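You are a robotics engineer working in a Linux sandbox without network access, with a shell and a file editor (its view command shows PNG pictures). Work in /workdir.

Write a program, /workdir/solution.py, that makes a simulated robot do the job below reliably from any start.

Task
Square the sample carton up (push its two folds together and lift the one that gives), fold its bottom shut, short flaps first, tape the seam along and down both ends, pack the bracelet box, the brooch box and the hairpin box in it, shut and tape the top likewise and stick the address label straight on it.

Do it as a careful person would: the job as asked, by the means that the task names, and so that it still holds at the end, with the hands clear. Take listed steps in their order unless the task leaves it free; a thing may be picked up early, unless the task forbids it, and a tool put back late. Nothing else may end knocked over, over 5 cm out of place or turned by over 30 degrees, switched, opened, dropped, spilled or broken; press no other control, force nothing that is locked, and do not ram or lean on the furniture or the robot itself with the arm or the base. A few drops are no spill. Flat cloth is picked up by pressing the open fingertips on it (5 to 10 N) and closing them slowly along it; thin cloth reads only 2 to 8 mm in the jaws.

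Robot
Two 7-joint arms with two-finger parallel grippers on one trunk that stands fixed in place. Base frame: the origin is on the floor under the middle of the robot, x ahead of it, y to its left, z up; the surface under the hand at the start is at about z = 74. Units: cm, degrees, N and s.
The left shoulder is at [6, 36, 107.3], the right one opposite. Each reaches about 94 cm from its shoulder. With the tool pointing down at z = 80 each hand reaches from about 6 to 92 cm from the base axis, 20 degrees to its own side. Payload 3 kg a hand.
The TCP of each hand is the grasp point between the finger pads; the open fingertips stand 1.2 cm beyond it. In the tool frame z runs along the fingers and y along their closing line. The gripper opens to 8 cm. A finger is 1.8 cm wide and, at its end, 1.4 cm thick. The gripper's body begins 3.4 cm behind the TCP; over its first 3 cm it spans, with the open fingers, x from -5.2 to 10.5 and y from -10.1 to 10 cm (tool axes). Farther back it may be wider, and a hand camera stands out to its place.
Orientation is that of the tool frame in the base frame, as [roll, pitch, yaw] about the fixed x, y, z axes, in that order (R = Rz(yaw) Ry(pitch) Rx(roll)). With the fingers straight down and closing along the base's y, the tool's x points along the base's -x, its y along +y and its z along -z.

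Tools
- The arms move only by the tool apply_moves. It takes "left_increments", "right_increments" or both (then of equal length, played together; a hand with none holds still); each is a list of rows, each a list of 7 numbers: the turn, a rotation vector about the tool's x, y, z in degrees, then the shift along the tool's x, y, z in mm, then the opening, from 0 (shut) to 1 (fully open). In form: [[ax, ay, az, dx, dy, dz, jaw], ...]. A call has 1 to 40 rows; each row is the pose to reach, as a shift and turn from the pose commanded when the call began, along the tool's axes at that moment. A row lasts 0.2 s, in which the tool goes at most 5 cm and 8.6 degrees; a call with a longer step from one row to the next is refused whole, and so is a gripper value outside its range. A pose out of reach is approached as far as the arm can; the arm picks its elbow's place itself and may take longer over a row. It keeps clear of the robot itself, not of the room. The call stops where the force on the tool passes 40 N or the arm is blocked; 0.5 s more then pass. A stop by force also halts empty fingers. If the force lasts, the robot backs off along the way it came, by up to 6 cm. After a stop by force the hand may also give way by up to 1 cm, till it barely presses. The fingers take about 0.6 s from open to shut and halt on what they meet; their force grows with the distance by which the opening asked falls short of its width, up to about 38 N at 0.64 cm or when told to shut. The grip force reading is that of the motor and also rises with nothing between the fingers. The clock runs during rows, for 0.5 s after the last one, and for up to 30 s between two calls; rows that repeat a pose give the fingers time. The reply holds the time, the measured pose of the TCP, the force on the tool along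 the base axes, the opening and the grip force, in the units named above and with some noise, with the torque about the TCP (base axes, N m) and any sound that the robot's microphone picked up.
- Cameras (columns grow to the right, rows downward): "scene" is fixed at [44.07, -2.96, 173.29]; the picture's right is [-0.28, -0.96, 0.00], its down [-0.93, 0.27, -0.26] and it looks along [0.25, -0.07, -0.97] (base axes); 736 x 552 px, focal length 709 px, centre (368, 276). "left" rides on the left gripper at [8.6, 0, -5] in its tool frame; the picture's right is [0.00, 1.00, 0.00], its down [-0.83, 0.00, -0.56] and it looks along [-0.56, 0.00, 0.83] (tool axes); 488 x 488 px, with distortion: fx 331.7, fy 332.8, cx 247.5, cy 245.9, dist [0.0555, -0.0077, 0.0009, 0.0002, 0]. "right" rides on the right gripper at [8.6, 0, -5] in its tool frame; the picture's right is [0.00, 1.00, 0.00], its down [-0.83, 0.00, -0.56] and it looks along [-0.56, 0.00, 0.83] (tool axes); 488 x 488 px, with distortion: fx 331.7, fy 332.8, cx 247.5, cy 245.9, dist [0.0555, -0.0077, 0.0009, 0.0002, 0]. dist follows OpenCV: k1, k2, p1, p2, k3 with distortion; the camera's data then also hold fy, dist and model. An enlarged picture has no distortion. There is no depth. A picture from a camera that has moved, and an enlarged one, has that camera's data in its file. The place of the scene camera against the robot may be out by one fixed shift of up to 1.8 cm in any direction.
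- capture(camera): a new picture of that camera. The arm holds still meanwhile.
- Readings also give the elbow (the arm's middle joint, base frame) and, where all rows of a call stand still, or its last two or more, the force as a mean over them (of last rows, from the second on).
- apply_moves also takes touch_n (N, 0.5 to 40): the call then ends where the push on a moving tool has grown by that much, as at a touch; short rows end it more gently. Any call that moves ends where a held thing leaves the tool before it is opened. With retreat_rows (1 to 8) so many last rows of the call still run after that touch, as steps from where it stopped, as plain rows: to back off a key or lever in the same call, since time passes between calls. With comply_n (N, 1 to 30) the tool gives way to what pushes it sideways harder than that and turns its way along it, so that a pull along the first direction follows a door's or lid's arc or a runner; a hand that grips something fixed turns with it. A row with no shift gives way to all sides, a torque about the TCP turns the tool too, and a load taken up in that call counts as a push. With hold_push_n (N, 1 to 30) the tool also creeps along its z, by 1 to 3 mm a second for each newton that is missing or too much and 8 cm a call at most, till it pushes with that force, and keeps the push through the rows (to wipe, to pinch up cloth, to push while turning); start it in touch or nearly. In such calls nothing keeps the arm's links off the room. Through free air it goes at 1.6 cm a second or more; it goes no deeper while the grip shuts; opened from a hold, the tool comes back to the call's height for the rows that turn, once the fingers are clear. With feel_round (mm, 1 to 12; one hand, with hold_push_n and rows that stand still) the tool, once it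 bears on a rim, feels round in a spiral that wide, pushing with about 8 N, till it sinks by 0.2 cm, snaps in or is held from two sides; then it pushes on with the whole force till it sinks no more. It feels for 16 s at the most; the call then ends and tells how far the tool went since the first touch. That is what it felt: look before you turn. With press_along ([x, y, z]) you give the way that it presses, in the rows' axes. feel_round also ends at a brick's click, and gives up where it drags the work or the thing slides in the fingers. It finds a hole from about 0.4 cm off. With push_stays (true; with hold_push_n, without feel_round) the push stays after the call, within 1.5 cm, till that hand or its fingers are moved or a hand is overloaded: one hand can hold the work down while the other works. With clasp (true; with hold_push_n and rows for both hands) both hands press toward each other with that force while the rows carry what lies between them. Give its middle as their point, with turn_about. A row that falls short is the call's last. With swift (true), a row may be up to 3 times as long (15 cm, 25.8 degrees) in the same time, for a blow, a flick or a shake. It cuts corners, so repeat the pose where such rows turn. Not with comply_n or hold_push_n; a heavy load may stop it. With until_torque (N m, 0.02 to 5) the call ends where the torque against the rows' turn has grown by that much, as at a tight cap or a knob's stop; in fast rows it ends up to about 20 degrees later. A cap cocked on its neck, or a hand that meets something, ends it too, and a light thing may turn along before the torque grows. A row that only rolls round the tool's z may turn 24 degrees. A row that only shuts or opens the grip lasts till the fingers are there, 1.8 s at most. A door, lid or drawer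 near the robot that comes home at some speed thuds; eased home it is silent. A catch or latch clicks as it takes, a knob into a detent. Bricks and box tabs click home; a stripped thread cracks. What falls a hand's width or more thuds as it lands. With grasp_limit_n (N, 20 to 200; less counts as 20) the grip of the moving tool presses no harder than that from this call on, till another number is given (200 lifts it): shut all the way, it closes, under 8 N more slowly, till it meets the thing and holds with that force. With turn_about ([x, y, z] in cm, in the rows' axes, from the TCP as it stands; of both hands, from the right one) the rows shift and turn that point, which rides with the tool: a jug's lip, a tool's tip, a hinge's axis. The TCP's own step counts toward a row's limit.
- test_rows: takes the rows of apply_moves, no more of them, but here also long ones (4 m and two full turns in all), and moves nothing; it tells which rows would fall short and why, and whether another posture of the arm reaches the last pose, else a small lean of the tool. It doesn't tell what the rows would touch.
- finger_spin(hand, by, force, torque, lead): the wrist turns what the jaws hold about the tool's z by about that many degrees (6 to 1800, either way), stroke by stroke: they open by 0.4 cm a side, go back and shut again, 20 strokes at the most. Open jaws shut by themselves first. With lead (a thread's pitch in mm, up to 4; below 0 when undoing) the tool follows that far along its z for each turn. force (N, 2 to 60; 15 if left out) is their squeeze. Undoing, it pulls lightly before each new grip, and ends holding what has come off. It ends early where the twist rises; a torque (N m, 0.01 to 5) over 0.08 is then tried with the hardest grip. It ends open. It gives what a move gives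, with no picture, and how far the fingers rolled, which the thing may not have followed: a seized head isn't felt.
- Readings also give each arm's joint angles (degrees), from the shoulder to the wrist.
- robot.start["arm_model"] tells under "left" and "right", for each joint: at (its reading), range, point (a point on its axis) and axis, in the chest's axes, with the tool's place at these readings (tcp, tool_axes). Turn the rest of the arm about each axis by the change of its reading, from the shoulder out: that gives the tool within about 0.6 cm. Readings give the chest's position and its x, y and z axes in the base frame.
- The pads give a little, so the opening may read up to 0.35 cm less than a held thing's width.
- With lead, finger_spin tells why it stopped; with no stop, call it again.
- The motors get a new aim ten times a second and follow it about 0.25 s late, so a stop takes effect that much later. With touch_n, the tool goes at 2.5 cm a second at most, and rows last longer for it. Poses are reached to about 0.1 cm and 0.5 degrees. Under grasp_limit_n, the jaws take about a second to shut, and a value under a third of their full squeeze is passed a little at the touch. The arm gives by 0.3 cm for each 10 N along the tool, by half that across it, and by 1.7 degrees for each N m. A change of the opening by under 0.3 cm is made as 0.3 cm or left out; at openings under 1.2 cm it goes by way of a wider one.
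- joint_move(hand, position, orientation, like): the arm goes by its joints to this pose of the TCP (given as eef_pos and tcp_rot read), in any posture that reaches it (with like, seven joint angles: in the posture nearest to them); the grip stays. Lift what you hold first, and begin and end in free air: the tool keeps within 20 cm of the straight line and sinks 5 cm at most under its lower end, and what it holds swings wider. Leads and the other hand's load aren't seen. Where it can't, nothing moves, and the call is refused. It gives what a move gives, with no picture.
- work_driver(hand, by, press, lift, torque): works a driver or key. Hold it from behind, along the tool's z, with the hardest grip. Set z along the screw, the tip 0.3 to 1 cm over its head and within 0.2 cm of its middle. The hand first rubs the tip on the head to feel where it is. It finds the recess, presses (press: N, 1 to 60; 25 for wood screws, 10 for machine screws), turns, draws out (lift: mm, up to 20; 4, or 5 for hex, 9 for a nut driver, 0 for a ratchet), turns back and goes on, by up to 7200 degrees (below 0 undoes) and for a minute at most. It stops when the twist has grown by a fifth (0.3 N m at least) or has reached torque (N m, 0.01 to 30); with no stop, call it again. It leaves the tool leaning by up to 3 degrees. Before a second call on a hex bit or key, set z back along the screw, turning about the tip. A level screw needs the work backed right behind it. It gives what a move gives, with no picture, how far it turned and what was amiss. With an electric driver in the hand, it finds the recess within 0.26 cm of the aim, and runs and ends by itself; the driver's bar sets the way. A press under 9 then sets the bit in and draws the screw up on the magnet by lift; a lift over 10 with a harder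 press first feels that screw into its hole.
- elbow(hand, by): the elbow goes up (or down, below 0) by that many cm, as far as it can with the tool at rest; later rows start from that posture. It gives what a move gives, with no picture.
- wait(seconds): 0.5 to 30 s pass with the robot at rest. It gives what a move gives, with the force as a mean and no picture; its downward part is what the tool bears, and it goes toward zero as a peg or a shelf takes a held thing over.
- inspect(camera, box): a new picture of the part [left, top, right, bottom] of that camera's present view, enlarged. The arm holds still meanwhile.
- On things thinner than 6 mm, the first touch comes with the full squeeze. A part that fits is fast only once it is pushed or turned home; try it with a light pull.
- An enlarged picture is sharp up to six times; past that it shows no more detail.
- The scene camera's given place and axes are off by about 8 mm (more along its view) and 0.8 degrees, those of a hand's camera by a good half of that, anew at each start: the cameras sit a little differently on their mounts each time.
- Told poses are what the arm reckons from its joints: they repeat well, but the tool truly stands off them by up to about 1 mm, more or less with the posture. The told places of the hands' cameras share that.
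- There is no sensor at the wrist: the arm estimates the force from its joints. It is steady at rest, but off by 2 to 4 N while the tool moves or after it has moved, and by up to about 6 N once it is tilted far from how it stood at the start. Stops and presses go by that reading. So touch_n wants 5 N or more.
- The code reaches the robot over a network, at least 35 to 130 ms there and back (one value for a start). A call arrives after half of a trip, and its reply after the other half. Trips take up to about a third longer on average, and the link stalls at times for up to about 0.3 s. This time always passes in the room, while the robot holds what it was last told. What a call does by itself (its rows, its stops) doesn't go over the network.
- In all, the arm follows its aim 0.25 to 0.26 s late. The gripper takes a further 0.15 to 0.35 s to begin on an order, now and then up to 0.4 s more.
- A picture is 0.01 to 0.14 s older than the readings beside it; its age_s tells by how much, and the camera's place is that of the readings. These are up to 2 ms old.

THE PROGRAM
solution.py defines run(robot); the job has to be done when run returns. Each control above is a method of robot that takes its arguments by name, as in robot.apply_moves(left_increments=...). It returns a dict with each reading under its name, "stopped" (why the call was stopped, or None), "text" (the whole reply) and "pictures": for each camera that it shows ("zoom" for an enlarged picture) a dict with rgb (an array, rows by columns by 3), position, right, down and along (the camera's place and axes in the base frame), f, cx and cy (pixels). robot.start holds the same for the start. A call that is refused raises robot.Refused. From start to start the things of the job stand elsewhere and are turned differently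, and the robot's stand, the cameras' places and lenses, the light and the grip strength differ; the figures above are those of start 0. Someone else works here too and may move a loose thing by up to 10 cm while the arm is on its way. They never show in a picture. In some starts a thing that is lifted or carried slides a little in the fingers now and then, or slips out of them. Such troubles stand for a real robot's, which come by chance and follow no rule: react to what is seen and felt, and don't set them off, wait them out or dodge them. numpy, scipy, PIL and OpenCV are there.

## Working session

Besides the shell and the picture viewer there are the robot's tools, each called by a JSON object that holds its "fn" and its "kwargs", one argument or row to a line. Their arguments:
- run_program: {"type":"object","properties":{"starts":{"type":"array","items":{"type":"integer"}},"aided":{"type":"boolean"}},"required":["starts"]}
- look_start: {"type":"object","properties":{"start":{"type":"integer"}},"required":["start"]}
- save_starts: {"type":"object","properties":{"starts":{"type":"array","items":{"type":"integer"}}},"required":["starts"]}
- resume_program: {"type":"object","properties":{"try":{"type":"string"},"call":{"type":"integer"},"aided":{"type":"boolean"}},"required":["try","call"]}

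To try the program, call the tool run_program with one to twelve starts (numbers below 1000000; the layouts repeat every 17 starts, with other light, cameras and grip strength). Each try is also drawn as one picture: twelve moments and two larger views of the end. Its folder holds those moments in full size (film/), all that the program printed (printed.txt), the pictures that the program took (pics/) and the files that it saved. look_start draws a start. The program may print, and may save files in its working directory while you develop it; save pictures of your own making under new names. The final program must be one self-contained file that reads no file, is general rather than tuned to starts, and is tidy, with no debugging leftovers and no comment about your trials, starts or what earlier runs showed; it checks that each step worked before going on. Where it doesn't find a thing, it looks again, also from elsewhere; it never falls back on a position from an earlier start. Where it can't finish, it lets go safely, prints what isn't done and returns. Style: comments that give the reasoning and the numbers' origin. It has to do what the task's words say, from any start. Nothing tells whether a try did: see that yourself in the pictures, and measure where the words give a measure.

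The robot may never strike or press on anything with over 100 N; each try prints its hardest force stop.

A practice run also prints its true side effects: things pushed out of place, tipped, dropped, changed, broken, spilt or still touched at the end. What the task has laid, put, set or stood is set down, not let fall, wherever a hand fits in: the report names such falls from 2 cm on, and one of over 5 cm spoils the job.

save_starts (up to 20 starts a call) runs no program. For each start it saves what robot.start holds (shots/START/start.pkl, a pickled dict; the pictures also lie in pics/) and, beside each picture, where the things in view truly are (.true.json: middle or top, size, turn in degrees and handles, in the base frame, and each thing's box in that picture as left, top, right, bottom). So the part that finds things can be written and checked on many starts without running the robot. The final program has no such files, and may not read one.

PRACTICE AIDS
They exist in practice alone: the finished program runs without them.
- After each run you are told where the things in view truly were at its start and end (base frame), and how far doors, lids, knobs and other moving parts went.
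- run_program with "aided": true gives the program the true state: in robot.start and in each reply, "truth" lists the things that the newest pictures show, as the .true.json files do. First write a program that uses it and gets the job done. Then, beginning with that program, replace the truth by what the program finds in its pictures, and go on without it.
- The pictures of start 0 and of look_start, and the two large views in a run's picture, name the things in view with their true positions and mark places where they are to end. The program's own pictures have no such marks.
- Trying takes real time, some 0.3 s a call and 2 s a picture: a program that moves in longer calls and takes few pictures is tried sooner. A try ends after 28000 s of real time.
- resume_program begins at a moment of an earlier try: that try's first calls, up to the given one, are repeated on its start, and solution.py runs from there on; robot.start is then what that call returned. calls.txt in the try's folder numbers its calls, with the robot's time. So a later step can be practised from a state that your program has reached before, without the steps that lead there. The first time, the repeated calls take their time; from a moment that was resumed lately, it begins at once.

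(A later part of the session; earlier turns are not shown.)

```bash
cd /workdir && ls && wc -l src/*.py
```

```text
__pycache__
base.py
dev.py
drops.py
exp.py
kin.py
pics
pipe.py
prog.py
runs
shots
solution.py
src
start0
tools
view
  337 src/a_base.py
  191 src/b_things.py
  389 src/c_eyes.py
  905 src/d_job.py
 1822 total
```

```bash
cd /workdir && cat src/a_base.py src/b_things.py
```

```text
"""Set up a folding carton, pack three gift boxes in it, tape it shut and label it.

Lengths are in cm, angles in degrees, forces in N, all in the robot's base frame.
Everything is found with the two hand cameras, which are first calibrated on the table.
"""
import contextlib
import copy
import functools
import itertools
import math
from dataclasses import dataclass, field, replace

import cv2
import numpy as np
from scipy import ndimage
from scipy.optimize import least_squares
from scipy.spatial import ConvexHull
from scipy.spatial.transform import Rotation

X, Y, Z = np.eye(3)
HANDS = ('left', 'right')
OTHER = {'left': 'right', 'right': 'left'}
TABLE = 74.0
SHOULDER = {'left': np.array([6.0, 36.0, 107.3]), 'right': np.array([6.0, -36.0, 107.3])}
OPEN = 8.0      # the jaws' full opening
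TIP = 1.2       # the fingertips stand this far beyond the TCP


class Snag(Exception):
    """A step did not go as planned."""


# ---------------------------------------------------------------- geometry

def vec(*values):
    return np.array(values, float)


def first(items):
    return items[0]


def unit(v):
    return np.asarray(v, float) / np.linalg.norm(v)


def level(v):
    return vec(v[0], v[1], 0)


def sind(angle):
    return math.sin(math.radians(angle))


def cosd(angle):
    return math.cos(math.radians(angle))


def wrap(angle, period=360):
    return (angle + period / 2) % period - period / 2


def direction(heading):
    return vec(cosd(heading), sind(heading), 0)


def heading_of(v):
    return math.degrees(math.atan2(v[1], v[0]))


def turned(axis, angle):
    return cv2.Rodrigues(unit(axis) * math.radians(angle))[0]


def rotvec(R):
    return Rotation.from_matrix(R).as_rotvec(degrees=True)


def angle_between(Ra, Rb):
    return float(np.linalg.norm(rotvec(Ra.T @ Rb)))


def tool(toward, lean, camera):
    """Tool axes: fingers leaning from straight down toward a level direction, camera (tool x) on a given side."""
    z = toward * sind(lean) - Z * cosd(lean)
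    x = unit(camera - z * (camera @ z))
    return np.column_stack([x, np.cross(z, x), z])


def upright(camera):
    """Tool axes with the fingers straight down."""
    return tool(X, 0, camera)


@dataclass
class Pose:
    """A place and axes; for a hand also the opening of its jaws (None leaves it as it is)."""
    p: np.ndarray
    R: np.ndarray
    gap: float = None

    def __add__(self, shift):
        return Pose(self.p + shift, self.R, self.gap)

    def __matmul__(self, other):
        return Pose(self.p + self.R @ other.p, self.R @ other.R, other.gap)

    def inverse(self):
        return Pose(-self.R.T @ self.p, self.R.T)

    def place(self, points):
        return np.asarray(points, float) @ self.R.T + self.p

    def at_height(self, z):
        return Pose(vec(self.p[0], self.p[1], z), self.R, self.gap)

    def opened(self, gap):
        return Pose(self.p, self.R, gap)

    @property
    def heading(self):
        return heading_of(self.R[:, 0])


def lying_at(p, heading):
    return Pose(np.asarray(p, float), turned(Z, heading))


def tip_at(point, R, edge, gap):
    """The pose that puts the fingertips' end, `edge` along tool x from their middle, on a point."""
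    return Pose(point - R @ vec(edge, 0, TIP), R, gap)


def patch(middle, heading, length, width):
    """A block over a rectangle of the table."""
    return lying_at(level(middle) + TABLE * Z, heading), vec(length, width, 20)


def clearance(points, blocks):
    """Least distance from points to blocks (pose of the middle, size); below 0 inside one."""
    least = math.inf
    for pose, size in blocks:
        q = np.abs((points - pose.p) @ pose.R) - np.asarray(size) / 2
        least = min(least, (np.linalg.norm(np.maximum(q, 0), axis=1) + np.minimum(q.max(axis=1), 0)).min())
    return least


# ---------------------------------------------------------------- arms

class Arms:
    """Moves in the base frame, on top of the robot's tool-frame rows."""

    PARK = {'left': Pose(vec(45, 42, 108), upright(-X)), 'right': Pose(vec(45, -45, 108), upright(-X))}

    def __init__(self, robot):
        self.robot = robot
        self.readings = robot.start
        self.sounds = []
        self.dropped = False        # whether a held thing has left the fingers
        self.aim = {hand: self.pose(hand) for hand in HANDS}

    def call(self, control, **arguments):
        reply = getattr(self.robot, control)(**arguments)
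        if 'left_eef_pos' in reply:
            self.readings = reply
        self.dropped |= 'left the tool' in (reply.get('stopped') or '')
        for line in reply['text'].splitlines():
            if line.startswith('heard:'):
                self.sounds += line[6:].replace(',', ' ').split()
        return reply

    def pose(self, hand):
        R = Rotation.from_euler('xyz', self.readings[hand + '_tcp_rot'], degrees=True).as_matrix()
        return Pose(vec(*self.readings[hand + '_eef_pos']), R, self.width(hand))

    def width(self, hand):
        return self.readings[hand + '_gripper_width']

    def force(self, hand):
        return vec(*self.readings[hand + '_ft_force'])

    def wait(self, seconds):
        self.call('wait', seconds=seconds)

    def rows(self, ways, step, turn):
        """Cut the hands' ways into equally many poses, each within step and turn of the last."""
        rows = {hand: [self.aim[hand]] for hand in ways}
        for goals in zip(*ways.values()):
            legs = {hand: (rows[hand][-1], goal) for hand, goal in zip(ways, goals)}
            count = max(1, *(math.ceil(max(np.linalg.norm(b.p - a.p) / step, angle_between(a.R, b.R) / turn) - 1e-6)
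                             for a, b in legs.values()))
            for hand, (a, b) in legs.items():
                swing, gap = rotvec(a.R.T @ b.R), a.gap if b.gap is None else b.gap
                for t in np.arange(1, count + 1) / count:
                    R = a.R @ Rotation.from_rotvec(swing * t, degrees=True).as_matrix()
                    rows[hand].append(Pose(a.p + t * (b.p - a.p), R, a.gap + t * (gap - a.gap)))
        return {hand: poses[1:] for hand, poses in rows.items()}

    def move(self, ways, step=3.0, turn=7.0, settle=0, **options):
        """Go through poses ({hand: pose or list}) in straight lines; True if a touch that was asked for came."""
        rows = self.rows({hand: way if isinstance(way, list) else [way] for hand, way in ways.items()}, step, turn)
        rows = {hand: poses + poses[-1:] * settle for hand, poses in rows.items()}
        for row in range(0, len(next(iter(rows.values()))), 40):
            increments = {}
            for hand, poses in rows.items():
                back = self.aim[hand].inverse()
                increments[hand + '_increments'] = [
                    [*map(float, rotvec(q.R)), *map(float, 10 * q.p), float(np.clip(q.gap / OPEN, 0, 1))]
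                    for q in (back @ pose for pose in poses[row:row + 40])]
            stopped = self.call('apply_moves', **increments, **options)['stopped']
            for hand, poses in rows.items():
                self.aim[hand] = poses[row:row + 40][-1]
            short = [hand for hand in rows if np.linalg.norm(self.pose(hand).p - self.aim[hand].p) > 1.6
                     or angle_between(self.pose(hand).R, self.aim[hand].R) > 6]
            if stopped or short:
                for hand in rows:
                    self.aim[hand] = self.pose(hand).opened(self.aim[hand].gap)
                if stopped and 'touch_n' in options and 'as was asked' in stopped:
                    return True
                raise Snag(stopped or f'the {short[0]} hand fell short of its pose')
        return False

    def go(self, hand, way, **options):
        return self.move({hand: way}, **options)

    def shift(self, hand, by, **options):
        return self.go(hand, self.aim[hand] + by, **options)

    def grip(self, hand, gap, **options):
        self.aim[hand] = self.aim[hand].opened(gap)
        self.go(hand, self.aim[hand], settle=5, **options)

    def within_reach(self, hand, pose):
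        """The pose, drawn toward the shoulder where the reach ends."""
        while self.spare_reach(hand, pose) < -0.5:
            pose += unit(level(SHOULDER[hand] - pose.p)) / 2
        return pose

    def column(self, hand, pose, z):
        """The way up from a pose to height z."""
        return [self.within_reach(hand, pose.at_height(height))
                for height in np.linspace(pose.p[2], z, math.ceil((z - pose.p[2]) / 4) + 1)[1:]]

    def follow(self, ways, **options):
        """Move along ways of unequal length; a hand that is through waits at its end."""
        ways = {hand: way for hand, way in ways.items() if way}
        if ways:
            count = max(map(len, ways.values()))
            self.move({hand: way + way[-1:] * (count - len(way)) for hand, way in ways.items()}, **options)

    def rise(self, z, *hands):
        self.follow({hand: self.column(hand, self.aim[hand], z) for hand in hands if self.aim[hand].p[2] < z - 1}, step=4.5)

    @staticmethod
    def posture(hand, pose):
        """Joint angles near the usual elbow-up posture for a pose."""
        side = 1 if hand == 'left' else -1
        bearing = heading_of(pose.p - SHOULDER[hand])
        tilt = Rotation.align_vectors([-Z], [pose.R[:, 2]])[0]
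        # Joint 7 runs from -209 to 119 and follows the tool's yaw against the arm's bearing.
        roll = wrap(side * (heading_of(-tilt.apply(pose.R[:, 0])) - bearing) + 45) - 45
        return [-side * bearing, 15, 0, 120, 0, 50, roll]

    def swing(self, hand, pose, like=None):
        """Go by the joints, which also sets the arm's posture."""
        reply = self.call('joint_move', hand=hand, position=[float(x) for x in pose.p],
                          orientation=[float(x) for x in Rotation.from_matrix(pose.R).as_euler('xyz', degrees=True)],
                          like=[float(x) for x in like or self.posture(hand, pose)])
        self.aim[hand] = (self.pose(hand) if reply['stopped'] else pose).opened(self.aim[hand].gap)
        if reply['stopped']:
            raise Snag(reply['stopped'])

    def lower_elbow(self, hand, z):
        """In straight moves the elbow creeps upward, which takes the wrist through its singular posture."""
        by = z - self.readings[hand + '_elbow'][2]
        if by < -2:
            self.call('elbow', hand=hand, by=float(by))

    def hop(self, goals, high, like=None):
        """Up, across by the joints and straight down to the goals."""
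        self.rise(high, *goals)
        ways = {hand: self.column(hand, goal, max(high, goal.p[2]))[::-1] + [goal] for hand, goal in goals.items()}
        # The hand whose goal lies clearer of the other hand goes first.
        order = sorted(goals, key=lambda hand: -np.linalg.norm(ways[hand][0].p - self.aim[OTHER[hand]].p))
        for hand in order:
            try:
                self.swing(hand, ways[hand][0], like and like.get(hand))
            except self.robot.Refused:
                # No direct way: a hand that is still to move steps aside, and this one starts afresh.
                for other in order[order.index(hand):][::-1]:
                    self.swing(other, self.PARK[other].at_height(high))
                self.swing(hand, ways[hand][0], like and like.get(hand))
        self.follow({hand: way for hand, way in ways.items()
                     if len(way) > 1 or way[0].gap not in (None, self.aim[hand].gap)}, step=4.5)

    def crossing(self, hand, goal):
        """A straight way to the goal on which the hand spins in the sense that its last joint has room for."""
        start, side = self.aim[hand], 1 if hand == 'left' else -1
        spin = (side * (self.posture(hand, goal)[6] - self.posture(hand, start)[6])
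                + heading_of(goal.p - SHOULDER[hand]) - heading_of(start.p - SHOULDER[hand]))
        lean = Rotation.from_matrix((turned(Z, spin) @ start.R).T @ goal.R).as_rotvec()
        return [Pose(start.p + t * (goal.p - start.p), turned(Z, t * spin) @ start.R @ cv2.Rodrigues(t * lean)[0], start.gap)
                for t in np.linspace(0, 1, 17)]

    def carry(self, hand, goal, load, blocks):
        """Take a load (points in the tool's axes) to over the goal, no higher than it must go: it might slip."""
        way = self.crossing(hand, goal)
        points = np.vstack([part - pose.p[2] * Z for pose in way for part in (pose.place(load), self.outline(hand, pose))])
        z = max(way[0].p[2], goal.p[2])
        while clearance(points + z * Z, blocks) < 1.5 and z < 125:
            z += 1
        self.go(hand, [self.within_reach(hand, pose.at_height(z)) for pose in way], step=2.5, settle=1)

    def park(self, *hands, high=108):
        self.hop({hand: self.PARK[hand].at_height(high) for hand in hands
                  if np.linalg.norm(self.aim[hand].p - self.PARK[hand].at_height(high).p) > 1}, high)

    def outline(self, hand, pose):
        """Points on the outside of a hand and its wrist, for judging room."""
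        half = pose.gap / 2
        points = [(x, y, z) for x in (-2, 2) for y in np.linspace(-10.1, 10.1, 9) for z in (-3.4, -10)]
        points += [(x, y, z) for x, z in ((-5.2, -4.2), (6.7, -3.2), (10.5, -3.2)) for y in (-1.7, 1.7)]
        points += [(x, s * (half + y), z) for x in (-0.9, 0.9) for s in (-1, 1) for y, z in ((1.4, TIP), (2.6, -3.4))]
        # The wrist's housing hangs 11 cm behind the TCP, on the side of the shoulder.
        inward = unit(level(SHOULDER[hand] - pose.p))
        housing = [pose.p - 11 * pose.R[:, 2] + d * inward + s * np.cross(Z, inward)
                   for d in (4, 10, 17) for s in (-4, 4)]
        return np.vstack([pose.place(points), housing])

    def spare_roll(self, hand, pose):
        """How much farther the last joint could turn in the usual posture."""
        return 164 - abs(self.posture(hand, pose)[6] + 45)

    @staticmethod
    def spare_reach(hand, pose):
        """How much farther the wrist, 21 cm behind the TCP, could go from the shoulder."""
        return 78.5 - np.linalg.norm(pose.p - 21 * pose.R[:, 2] - SHOULDER[hand])


# ---------------------------------------------------------------- the things' shapes

@dataclass
class Shape:
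    """What a camera sees of a thing: solid blocks (pose of the middle, size), further lines, spots of one colour."""
    blocks: list
    lines: list = ()
    colour: str = 'wood'
    spots: np.ndarray = field(default_factory=lambda: np.zeros((0, 3)))

    def at(self, pose):
        return Shape([(pose @ block, size) for block, size in self.blocks], [pose.place(line) for line in self.lines],
                     self.colour, pose.place(self.spots))

    def strokes(self):
        """The two ends of every short piece of the edges."""
        lines = [pose.place(line) for pose, size in self.blocks for line in block_edges(*size)] + list(self.lines)
        return np.vstack([line[:-1] for line in lines]), np.vstack([line[1:] for line in lines])

    def hides(self, points, eye):
        """Whether a block lies between each point and the eye."""
        hidden = np.zeros(len(points), bool)
        for pose, size in self.blocks:
            start, ray, half = (points - pose.p) @ pose.R, (eye - points) @ pose.R + 1e-9, np.asarray(size) / 2 - 0.02
            crossings = np.sort([(-half - start) / ray, (half - start) / ray], axis=0)
            hidden |= np.maximum(crossings[0].max(axis=1), 0) < np.minimum(crossings[1].min(axis=1), 1)
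        return hidden


@functools.cache
def block_edges(*size):
    return [np.linspace(corner, corner + size[axis] * np.eye(3)[axis], round(size[axis]) + 1)
            for corner in np.array(list(itertools.product((-0.5, 0.5), repeat=3))) * size
            for axis in range(3) if corner[axis] < 0 and size[axis] > 1]


def block(middle, size):
    return lying_at(middle, 0), size


def ring(middle, radius, start=0, end=360):
    angles = np.linspace(start, end, round(radius * (end - start) / 45) + 5)
    return np.array([middle + radius * direction(angle) for angle in angles])


def polygon(corners):
    return np.vstack([np.linspace(a, b, round(np.linalg.norm(b - a)) + 1) for a, b in zip(corners, corners[1:] + corners[:1])])


def spots(middle, length, width, count=6):
    steps = np.linspace(-0.5, 0.5, count)
    return np.array([middle + vec(length * x, width * y, 0) for x in steps for y in steps])


# Colours, as the logarithms of red over green and of blue over green, less those of the table's wood.
PALETTE = {'wood': (0, 0), 'card': (0.11, -0.17), 'print': (0.32, -0.23), 'tape': (0.24, -0.68), 'red': (1.0, 0),
           'white': (-0.13, 0.26), 'blue': (-0.48, 0.62), 'bracelet': (0.3, 1.1), 'brooch': (-0.21, 0.03),
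           'hairpin': (-0.09, -0.19)}

# The carton, measured between the middles of its card: hinge to hinge, wall height, flap length, thickness.
LONG, WIDE, WALL, FLAP, CARD = 22.36, 15.36, 9.6, 7.5, 0.36
SHORT_FLAPS, LONG_FLAPS = ('left', 'right'), ('near', 'far')

# Gift boxes: length, width, height. A box's axes run along these three from its middle.
BOXES = {'bracelet': vec(10.5, 5.0, 3.2), 'brooch': vec(7.5, 5.2, 3.6), 'hairpin': vec(9.5, 4.4, 3.0)}

# The tape gun's axes: from the handle's middle toward the nose, to the roll's side, and away from the steel plate.
ROLL, ROLLER = vec(13.0, 2.65, 0), vec(23.2, -3.2, 0)       # their middles; the radii are 5.35 and 1.2
NOSE_TIP = vec(24.4, 0, -2.9)       # how far the nose and the plate stand out
TAIL = vec(-4, 0, 0)
HANDLE = block((0.7, 0, 0), (12.85, 2.0, 2.45))
PLATE = polygon([vec(u, v, -2.9) for u, v in ((5.3, 4), (16, 4), (24.2, -3.2), (23.5, -4.2), (19, -3.1), (5.3, -1.55))])
GUN_BODY = block((14.85, 1.8, -0.25), (19.1, 12.4, 5.3))

GUN = Shape([HANDLE], [ring(ROLL + 2.4 * Z, 5.35), ring(ROLL + 2.4 * Z, 3.64), ring(ROLLER + (0.3, 0.1, 2.4), 1.2)],
            'blue', np.vstack([spots(ROLL + 2.4 * Z, 4.4, 4.4, 4), spots(vec(0.7, 0, 1.25), 11, 1, 5)]))
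GUN_PLATE_UP = Shape([block((-0.2, 0, 0), (11, 2.0, 2.45))],
                     [PLATE, ring(ROLL - 2.4 * Z, 5.35, 15, 165), ring(ROLL - 2.4 * Z, 3.64, 22, 158)],
                     'blue', spots(vec(-0.2, 0, -1.25), 10, 1.2))
# Seen from ahead, the tape's two edges on their way to the roller.
GUN_NOSE = Shape([], [np.linspace((19, -4.2, w), (23.2, -4.4, w), 9) for w in (-2.4, 2.4)], 'tape',
                 spots(0 * X, 2.5, 4, 4) @ turned(X, 90) + (21.8, -4.4, 0))

# The ways it can rest: its pose at heading 0, what shows then, and the middle of the largest blue patch.
GUN_RESTS = {'plate down': (lying_at((0, 0, TABLE + 2.9), 0), GUN, ROLL),
             'plate up': (Pose((TABLE + 2.1) * Z, turned(Y, -4) @ turned(X, 180)), GUN_PLATE_UP, 0 * X)}


def gun_rest(gun):
    return max(GUN_RESTS, key=lambda rest: GUN_RESTS[rest][0].R[2] @ gun.R[2])


def gun_grip(slide=0.0, turn=0.0):
    """The hand's pose in the gun's axes. It leans so that the handle's tail bears on it: the gun is nose-heavy.

    The jaws leave the gun free to slide along itself and to turn about that tail.
    """
    tail = vec(-3.2, 0, 1.2)
    return Pose(tail + slide * X, turned(Y, turn)) @ Pose(vec(5.27, 0, 0.08) - tail, tool(X, 27, X))


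# The label lies on its feeder and overhangs it. Its axes: from its middle away from the overhang, to the left, up.
LABEL, FEEDER = vec(11.4, 7.6), vec(11.8, 12.0, 7.5)
BARE_LABEL = Shape([block((0, 0, 0), (11.6, 7.7, 0.06))], (), 'white', spots(0.05 * Z, 10.4, 6.6))
FED_LABEL = replace(BARE_LABEL, blocks=BARE_LABEL.blocks + [block((3.05, 0, -3.87), (10.75, 11.8, 7.25))])


# The open fingers' sharp edges, in the tool's axes: the tip, both sides of the light back, and the dark pad's foot.
FINGERS = Shape([], [np.linspace(*np.multiply(ends, (1, side, 1)), 12) for side in (-1, 1) for ends in (
    ((0.9, 4.2, 1), (0.9, 5.3, 1)), ((0.9, 4.9, 0.9), (0.9, 4.9, -0.5)), ((0.9, 5.4, 0.9), (0.9, 5.4, -0.5)),
    ((0.9, 4.9, -0.5), (-0.9, 4.9, -0.5)))])


def box_shape(name):
    """A box shows its lid, which ends half a centimetre over the table."""
    length, width, height = BOXES[name]
    return Shape([block((0, 0, 0.2), (length, width, height - 0.6))], (), name, spots(height / 2 * Z, length - 1, width - 1))


@dataclass
class Carton:
    """Where the carton is and how it is folded.

    It lies (on a long wall), stands bottom up (on its open top flaps) or stands upright (on its shut bottom).
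    a runs along the seam from the left end to the right one, n across it to the far side.
    skew is the angle from a to the end walls. flaps are the upper four: 0 stands open, 90 is shut.
    """
    c: np.ndarray
    heading: float
    stage: str = 'lying'
    skew: float = 2.0
    flaps: dict = field(default_factory=lambda: dict.fromkeys(SHORT_FLAPS + LONG_FLAPS, 0.0))

    @property
    def a(self):
        return direction(self.heading)

    @property
    def n(self):
        return direction(self.heading + 90)

    @property
    def rim(self):
        """Height of the long flaps' hinges; the short flaps hinge one thickness lower."""
        return TABLE + WALL + (FLAP + 0.1 if self.stage == 'bottom up' else CARD / 2)

    @property
    def height(self):
        if self.stage == 'lying':
            return TABLE + CARD + WIDE * sind(self.skew)
        return self.rim + FLAP * max(0, *(cosd(angle) for angle in self.flaps.values()))

    @property
    def loose(self):
        """The angles that may have changed and that can be seen."""
        if self.skew < 80:
            return ('skew',)
        return LONG_FLAPS if self.flaps['near'] > 20 else ('skew',) + SHORT_FLAPS + LONG_FLAPS

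    def inward(self, side):
        return {'left': self.a, 'right': -self.a, 'near': self.n, 'far': -self.n}[side]

    def folded(self, **flaps):
        return replace(self, flaps={**self.flaps, **flaps})

    def shape(self):
        """Four walls with a flap at either end; the hinges between the walls lie on their inner faces."""
        lower = 90 if self.stage == 'upright' else 0
        across, blocks = direction(self.skew), []
        for side, along, middle, length in (('near', X, -7.5 * across, 22), ('far', -X, 7.5 * across, 22),
                                            ('left', -across, -11 * X, 15), ('right', across, 11 * X, 15)):
            inward = np.cross(Z, along)
            wall = Pose(middle - CARD / 2 * inward, np.column_stack([along, inward, Z]))
            height = WALL - 2 * CARD * (side in SHORT_FLAPS)
            blocks.append((wall, (length - 0.2, CARD, height)))
            for up, angle in ((1, self.flaps[side]), (-1, lower)):
                hinge = Pose(up * height / 2 * Z, turned(X, -up * angle))
                blocks.append((wall @ hinge @ lying_at(up * FLAP / 2 * Z, 0), (length - 2 * CARD, CARD, FLAP)))
        if self.stage == 'lying':
            # The far wall is on top and shows its print.
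            return Shape(blocks, (), 'print', spots(0 * X, 9, 4) @ turned(X, 90) + 7.5 * across + CARD * Y).at(
                Pose(self.c + (TABLE + CARD + 7.5 * sind(self.skew)) * Z, np.column_stack([self.a, Z, -self.n])))
        return Shape(blocks).at(lying_at(self.c + (self.rim - WALL / 2) * Z, self.heading))

    def on_flap(self, side, angle, out, face):
        """A point on a long flap at this angle, `out` from its hinge, on its inner (1) or outer (-1) face."""
        m = self.inward(side)
        along, normal = m * sind(angle) + Z * cosd(angle), m * cosd(angle) - Z * sind(angle)
        return self.c - WIDE / 2 * m + self.rim * Z + out * along + face * CARD / 2 * normal
```

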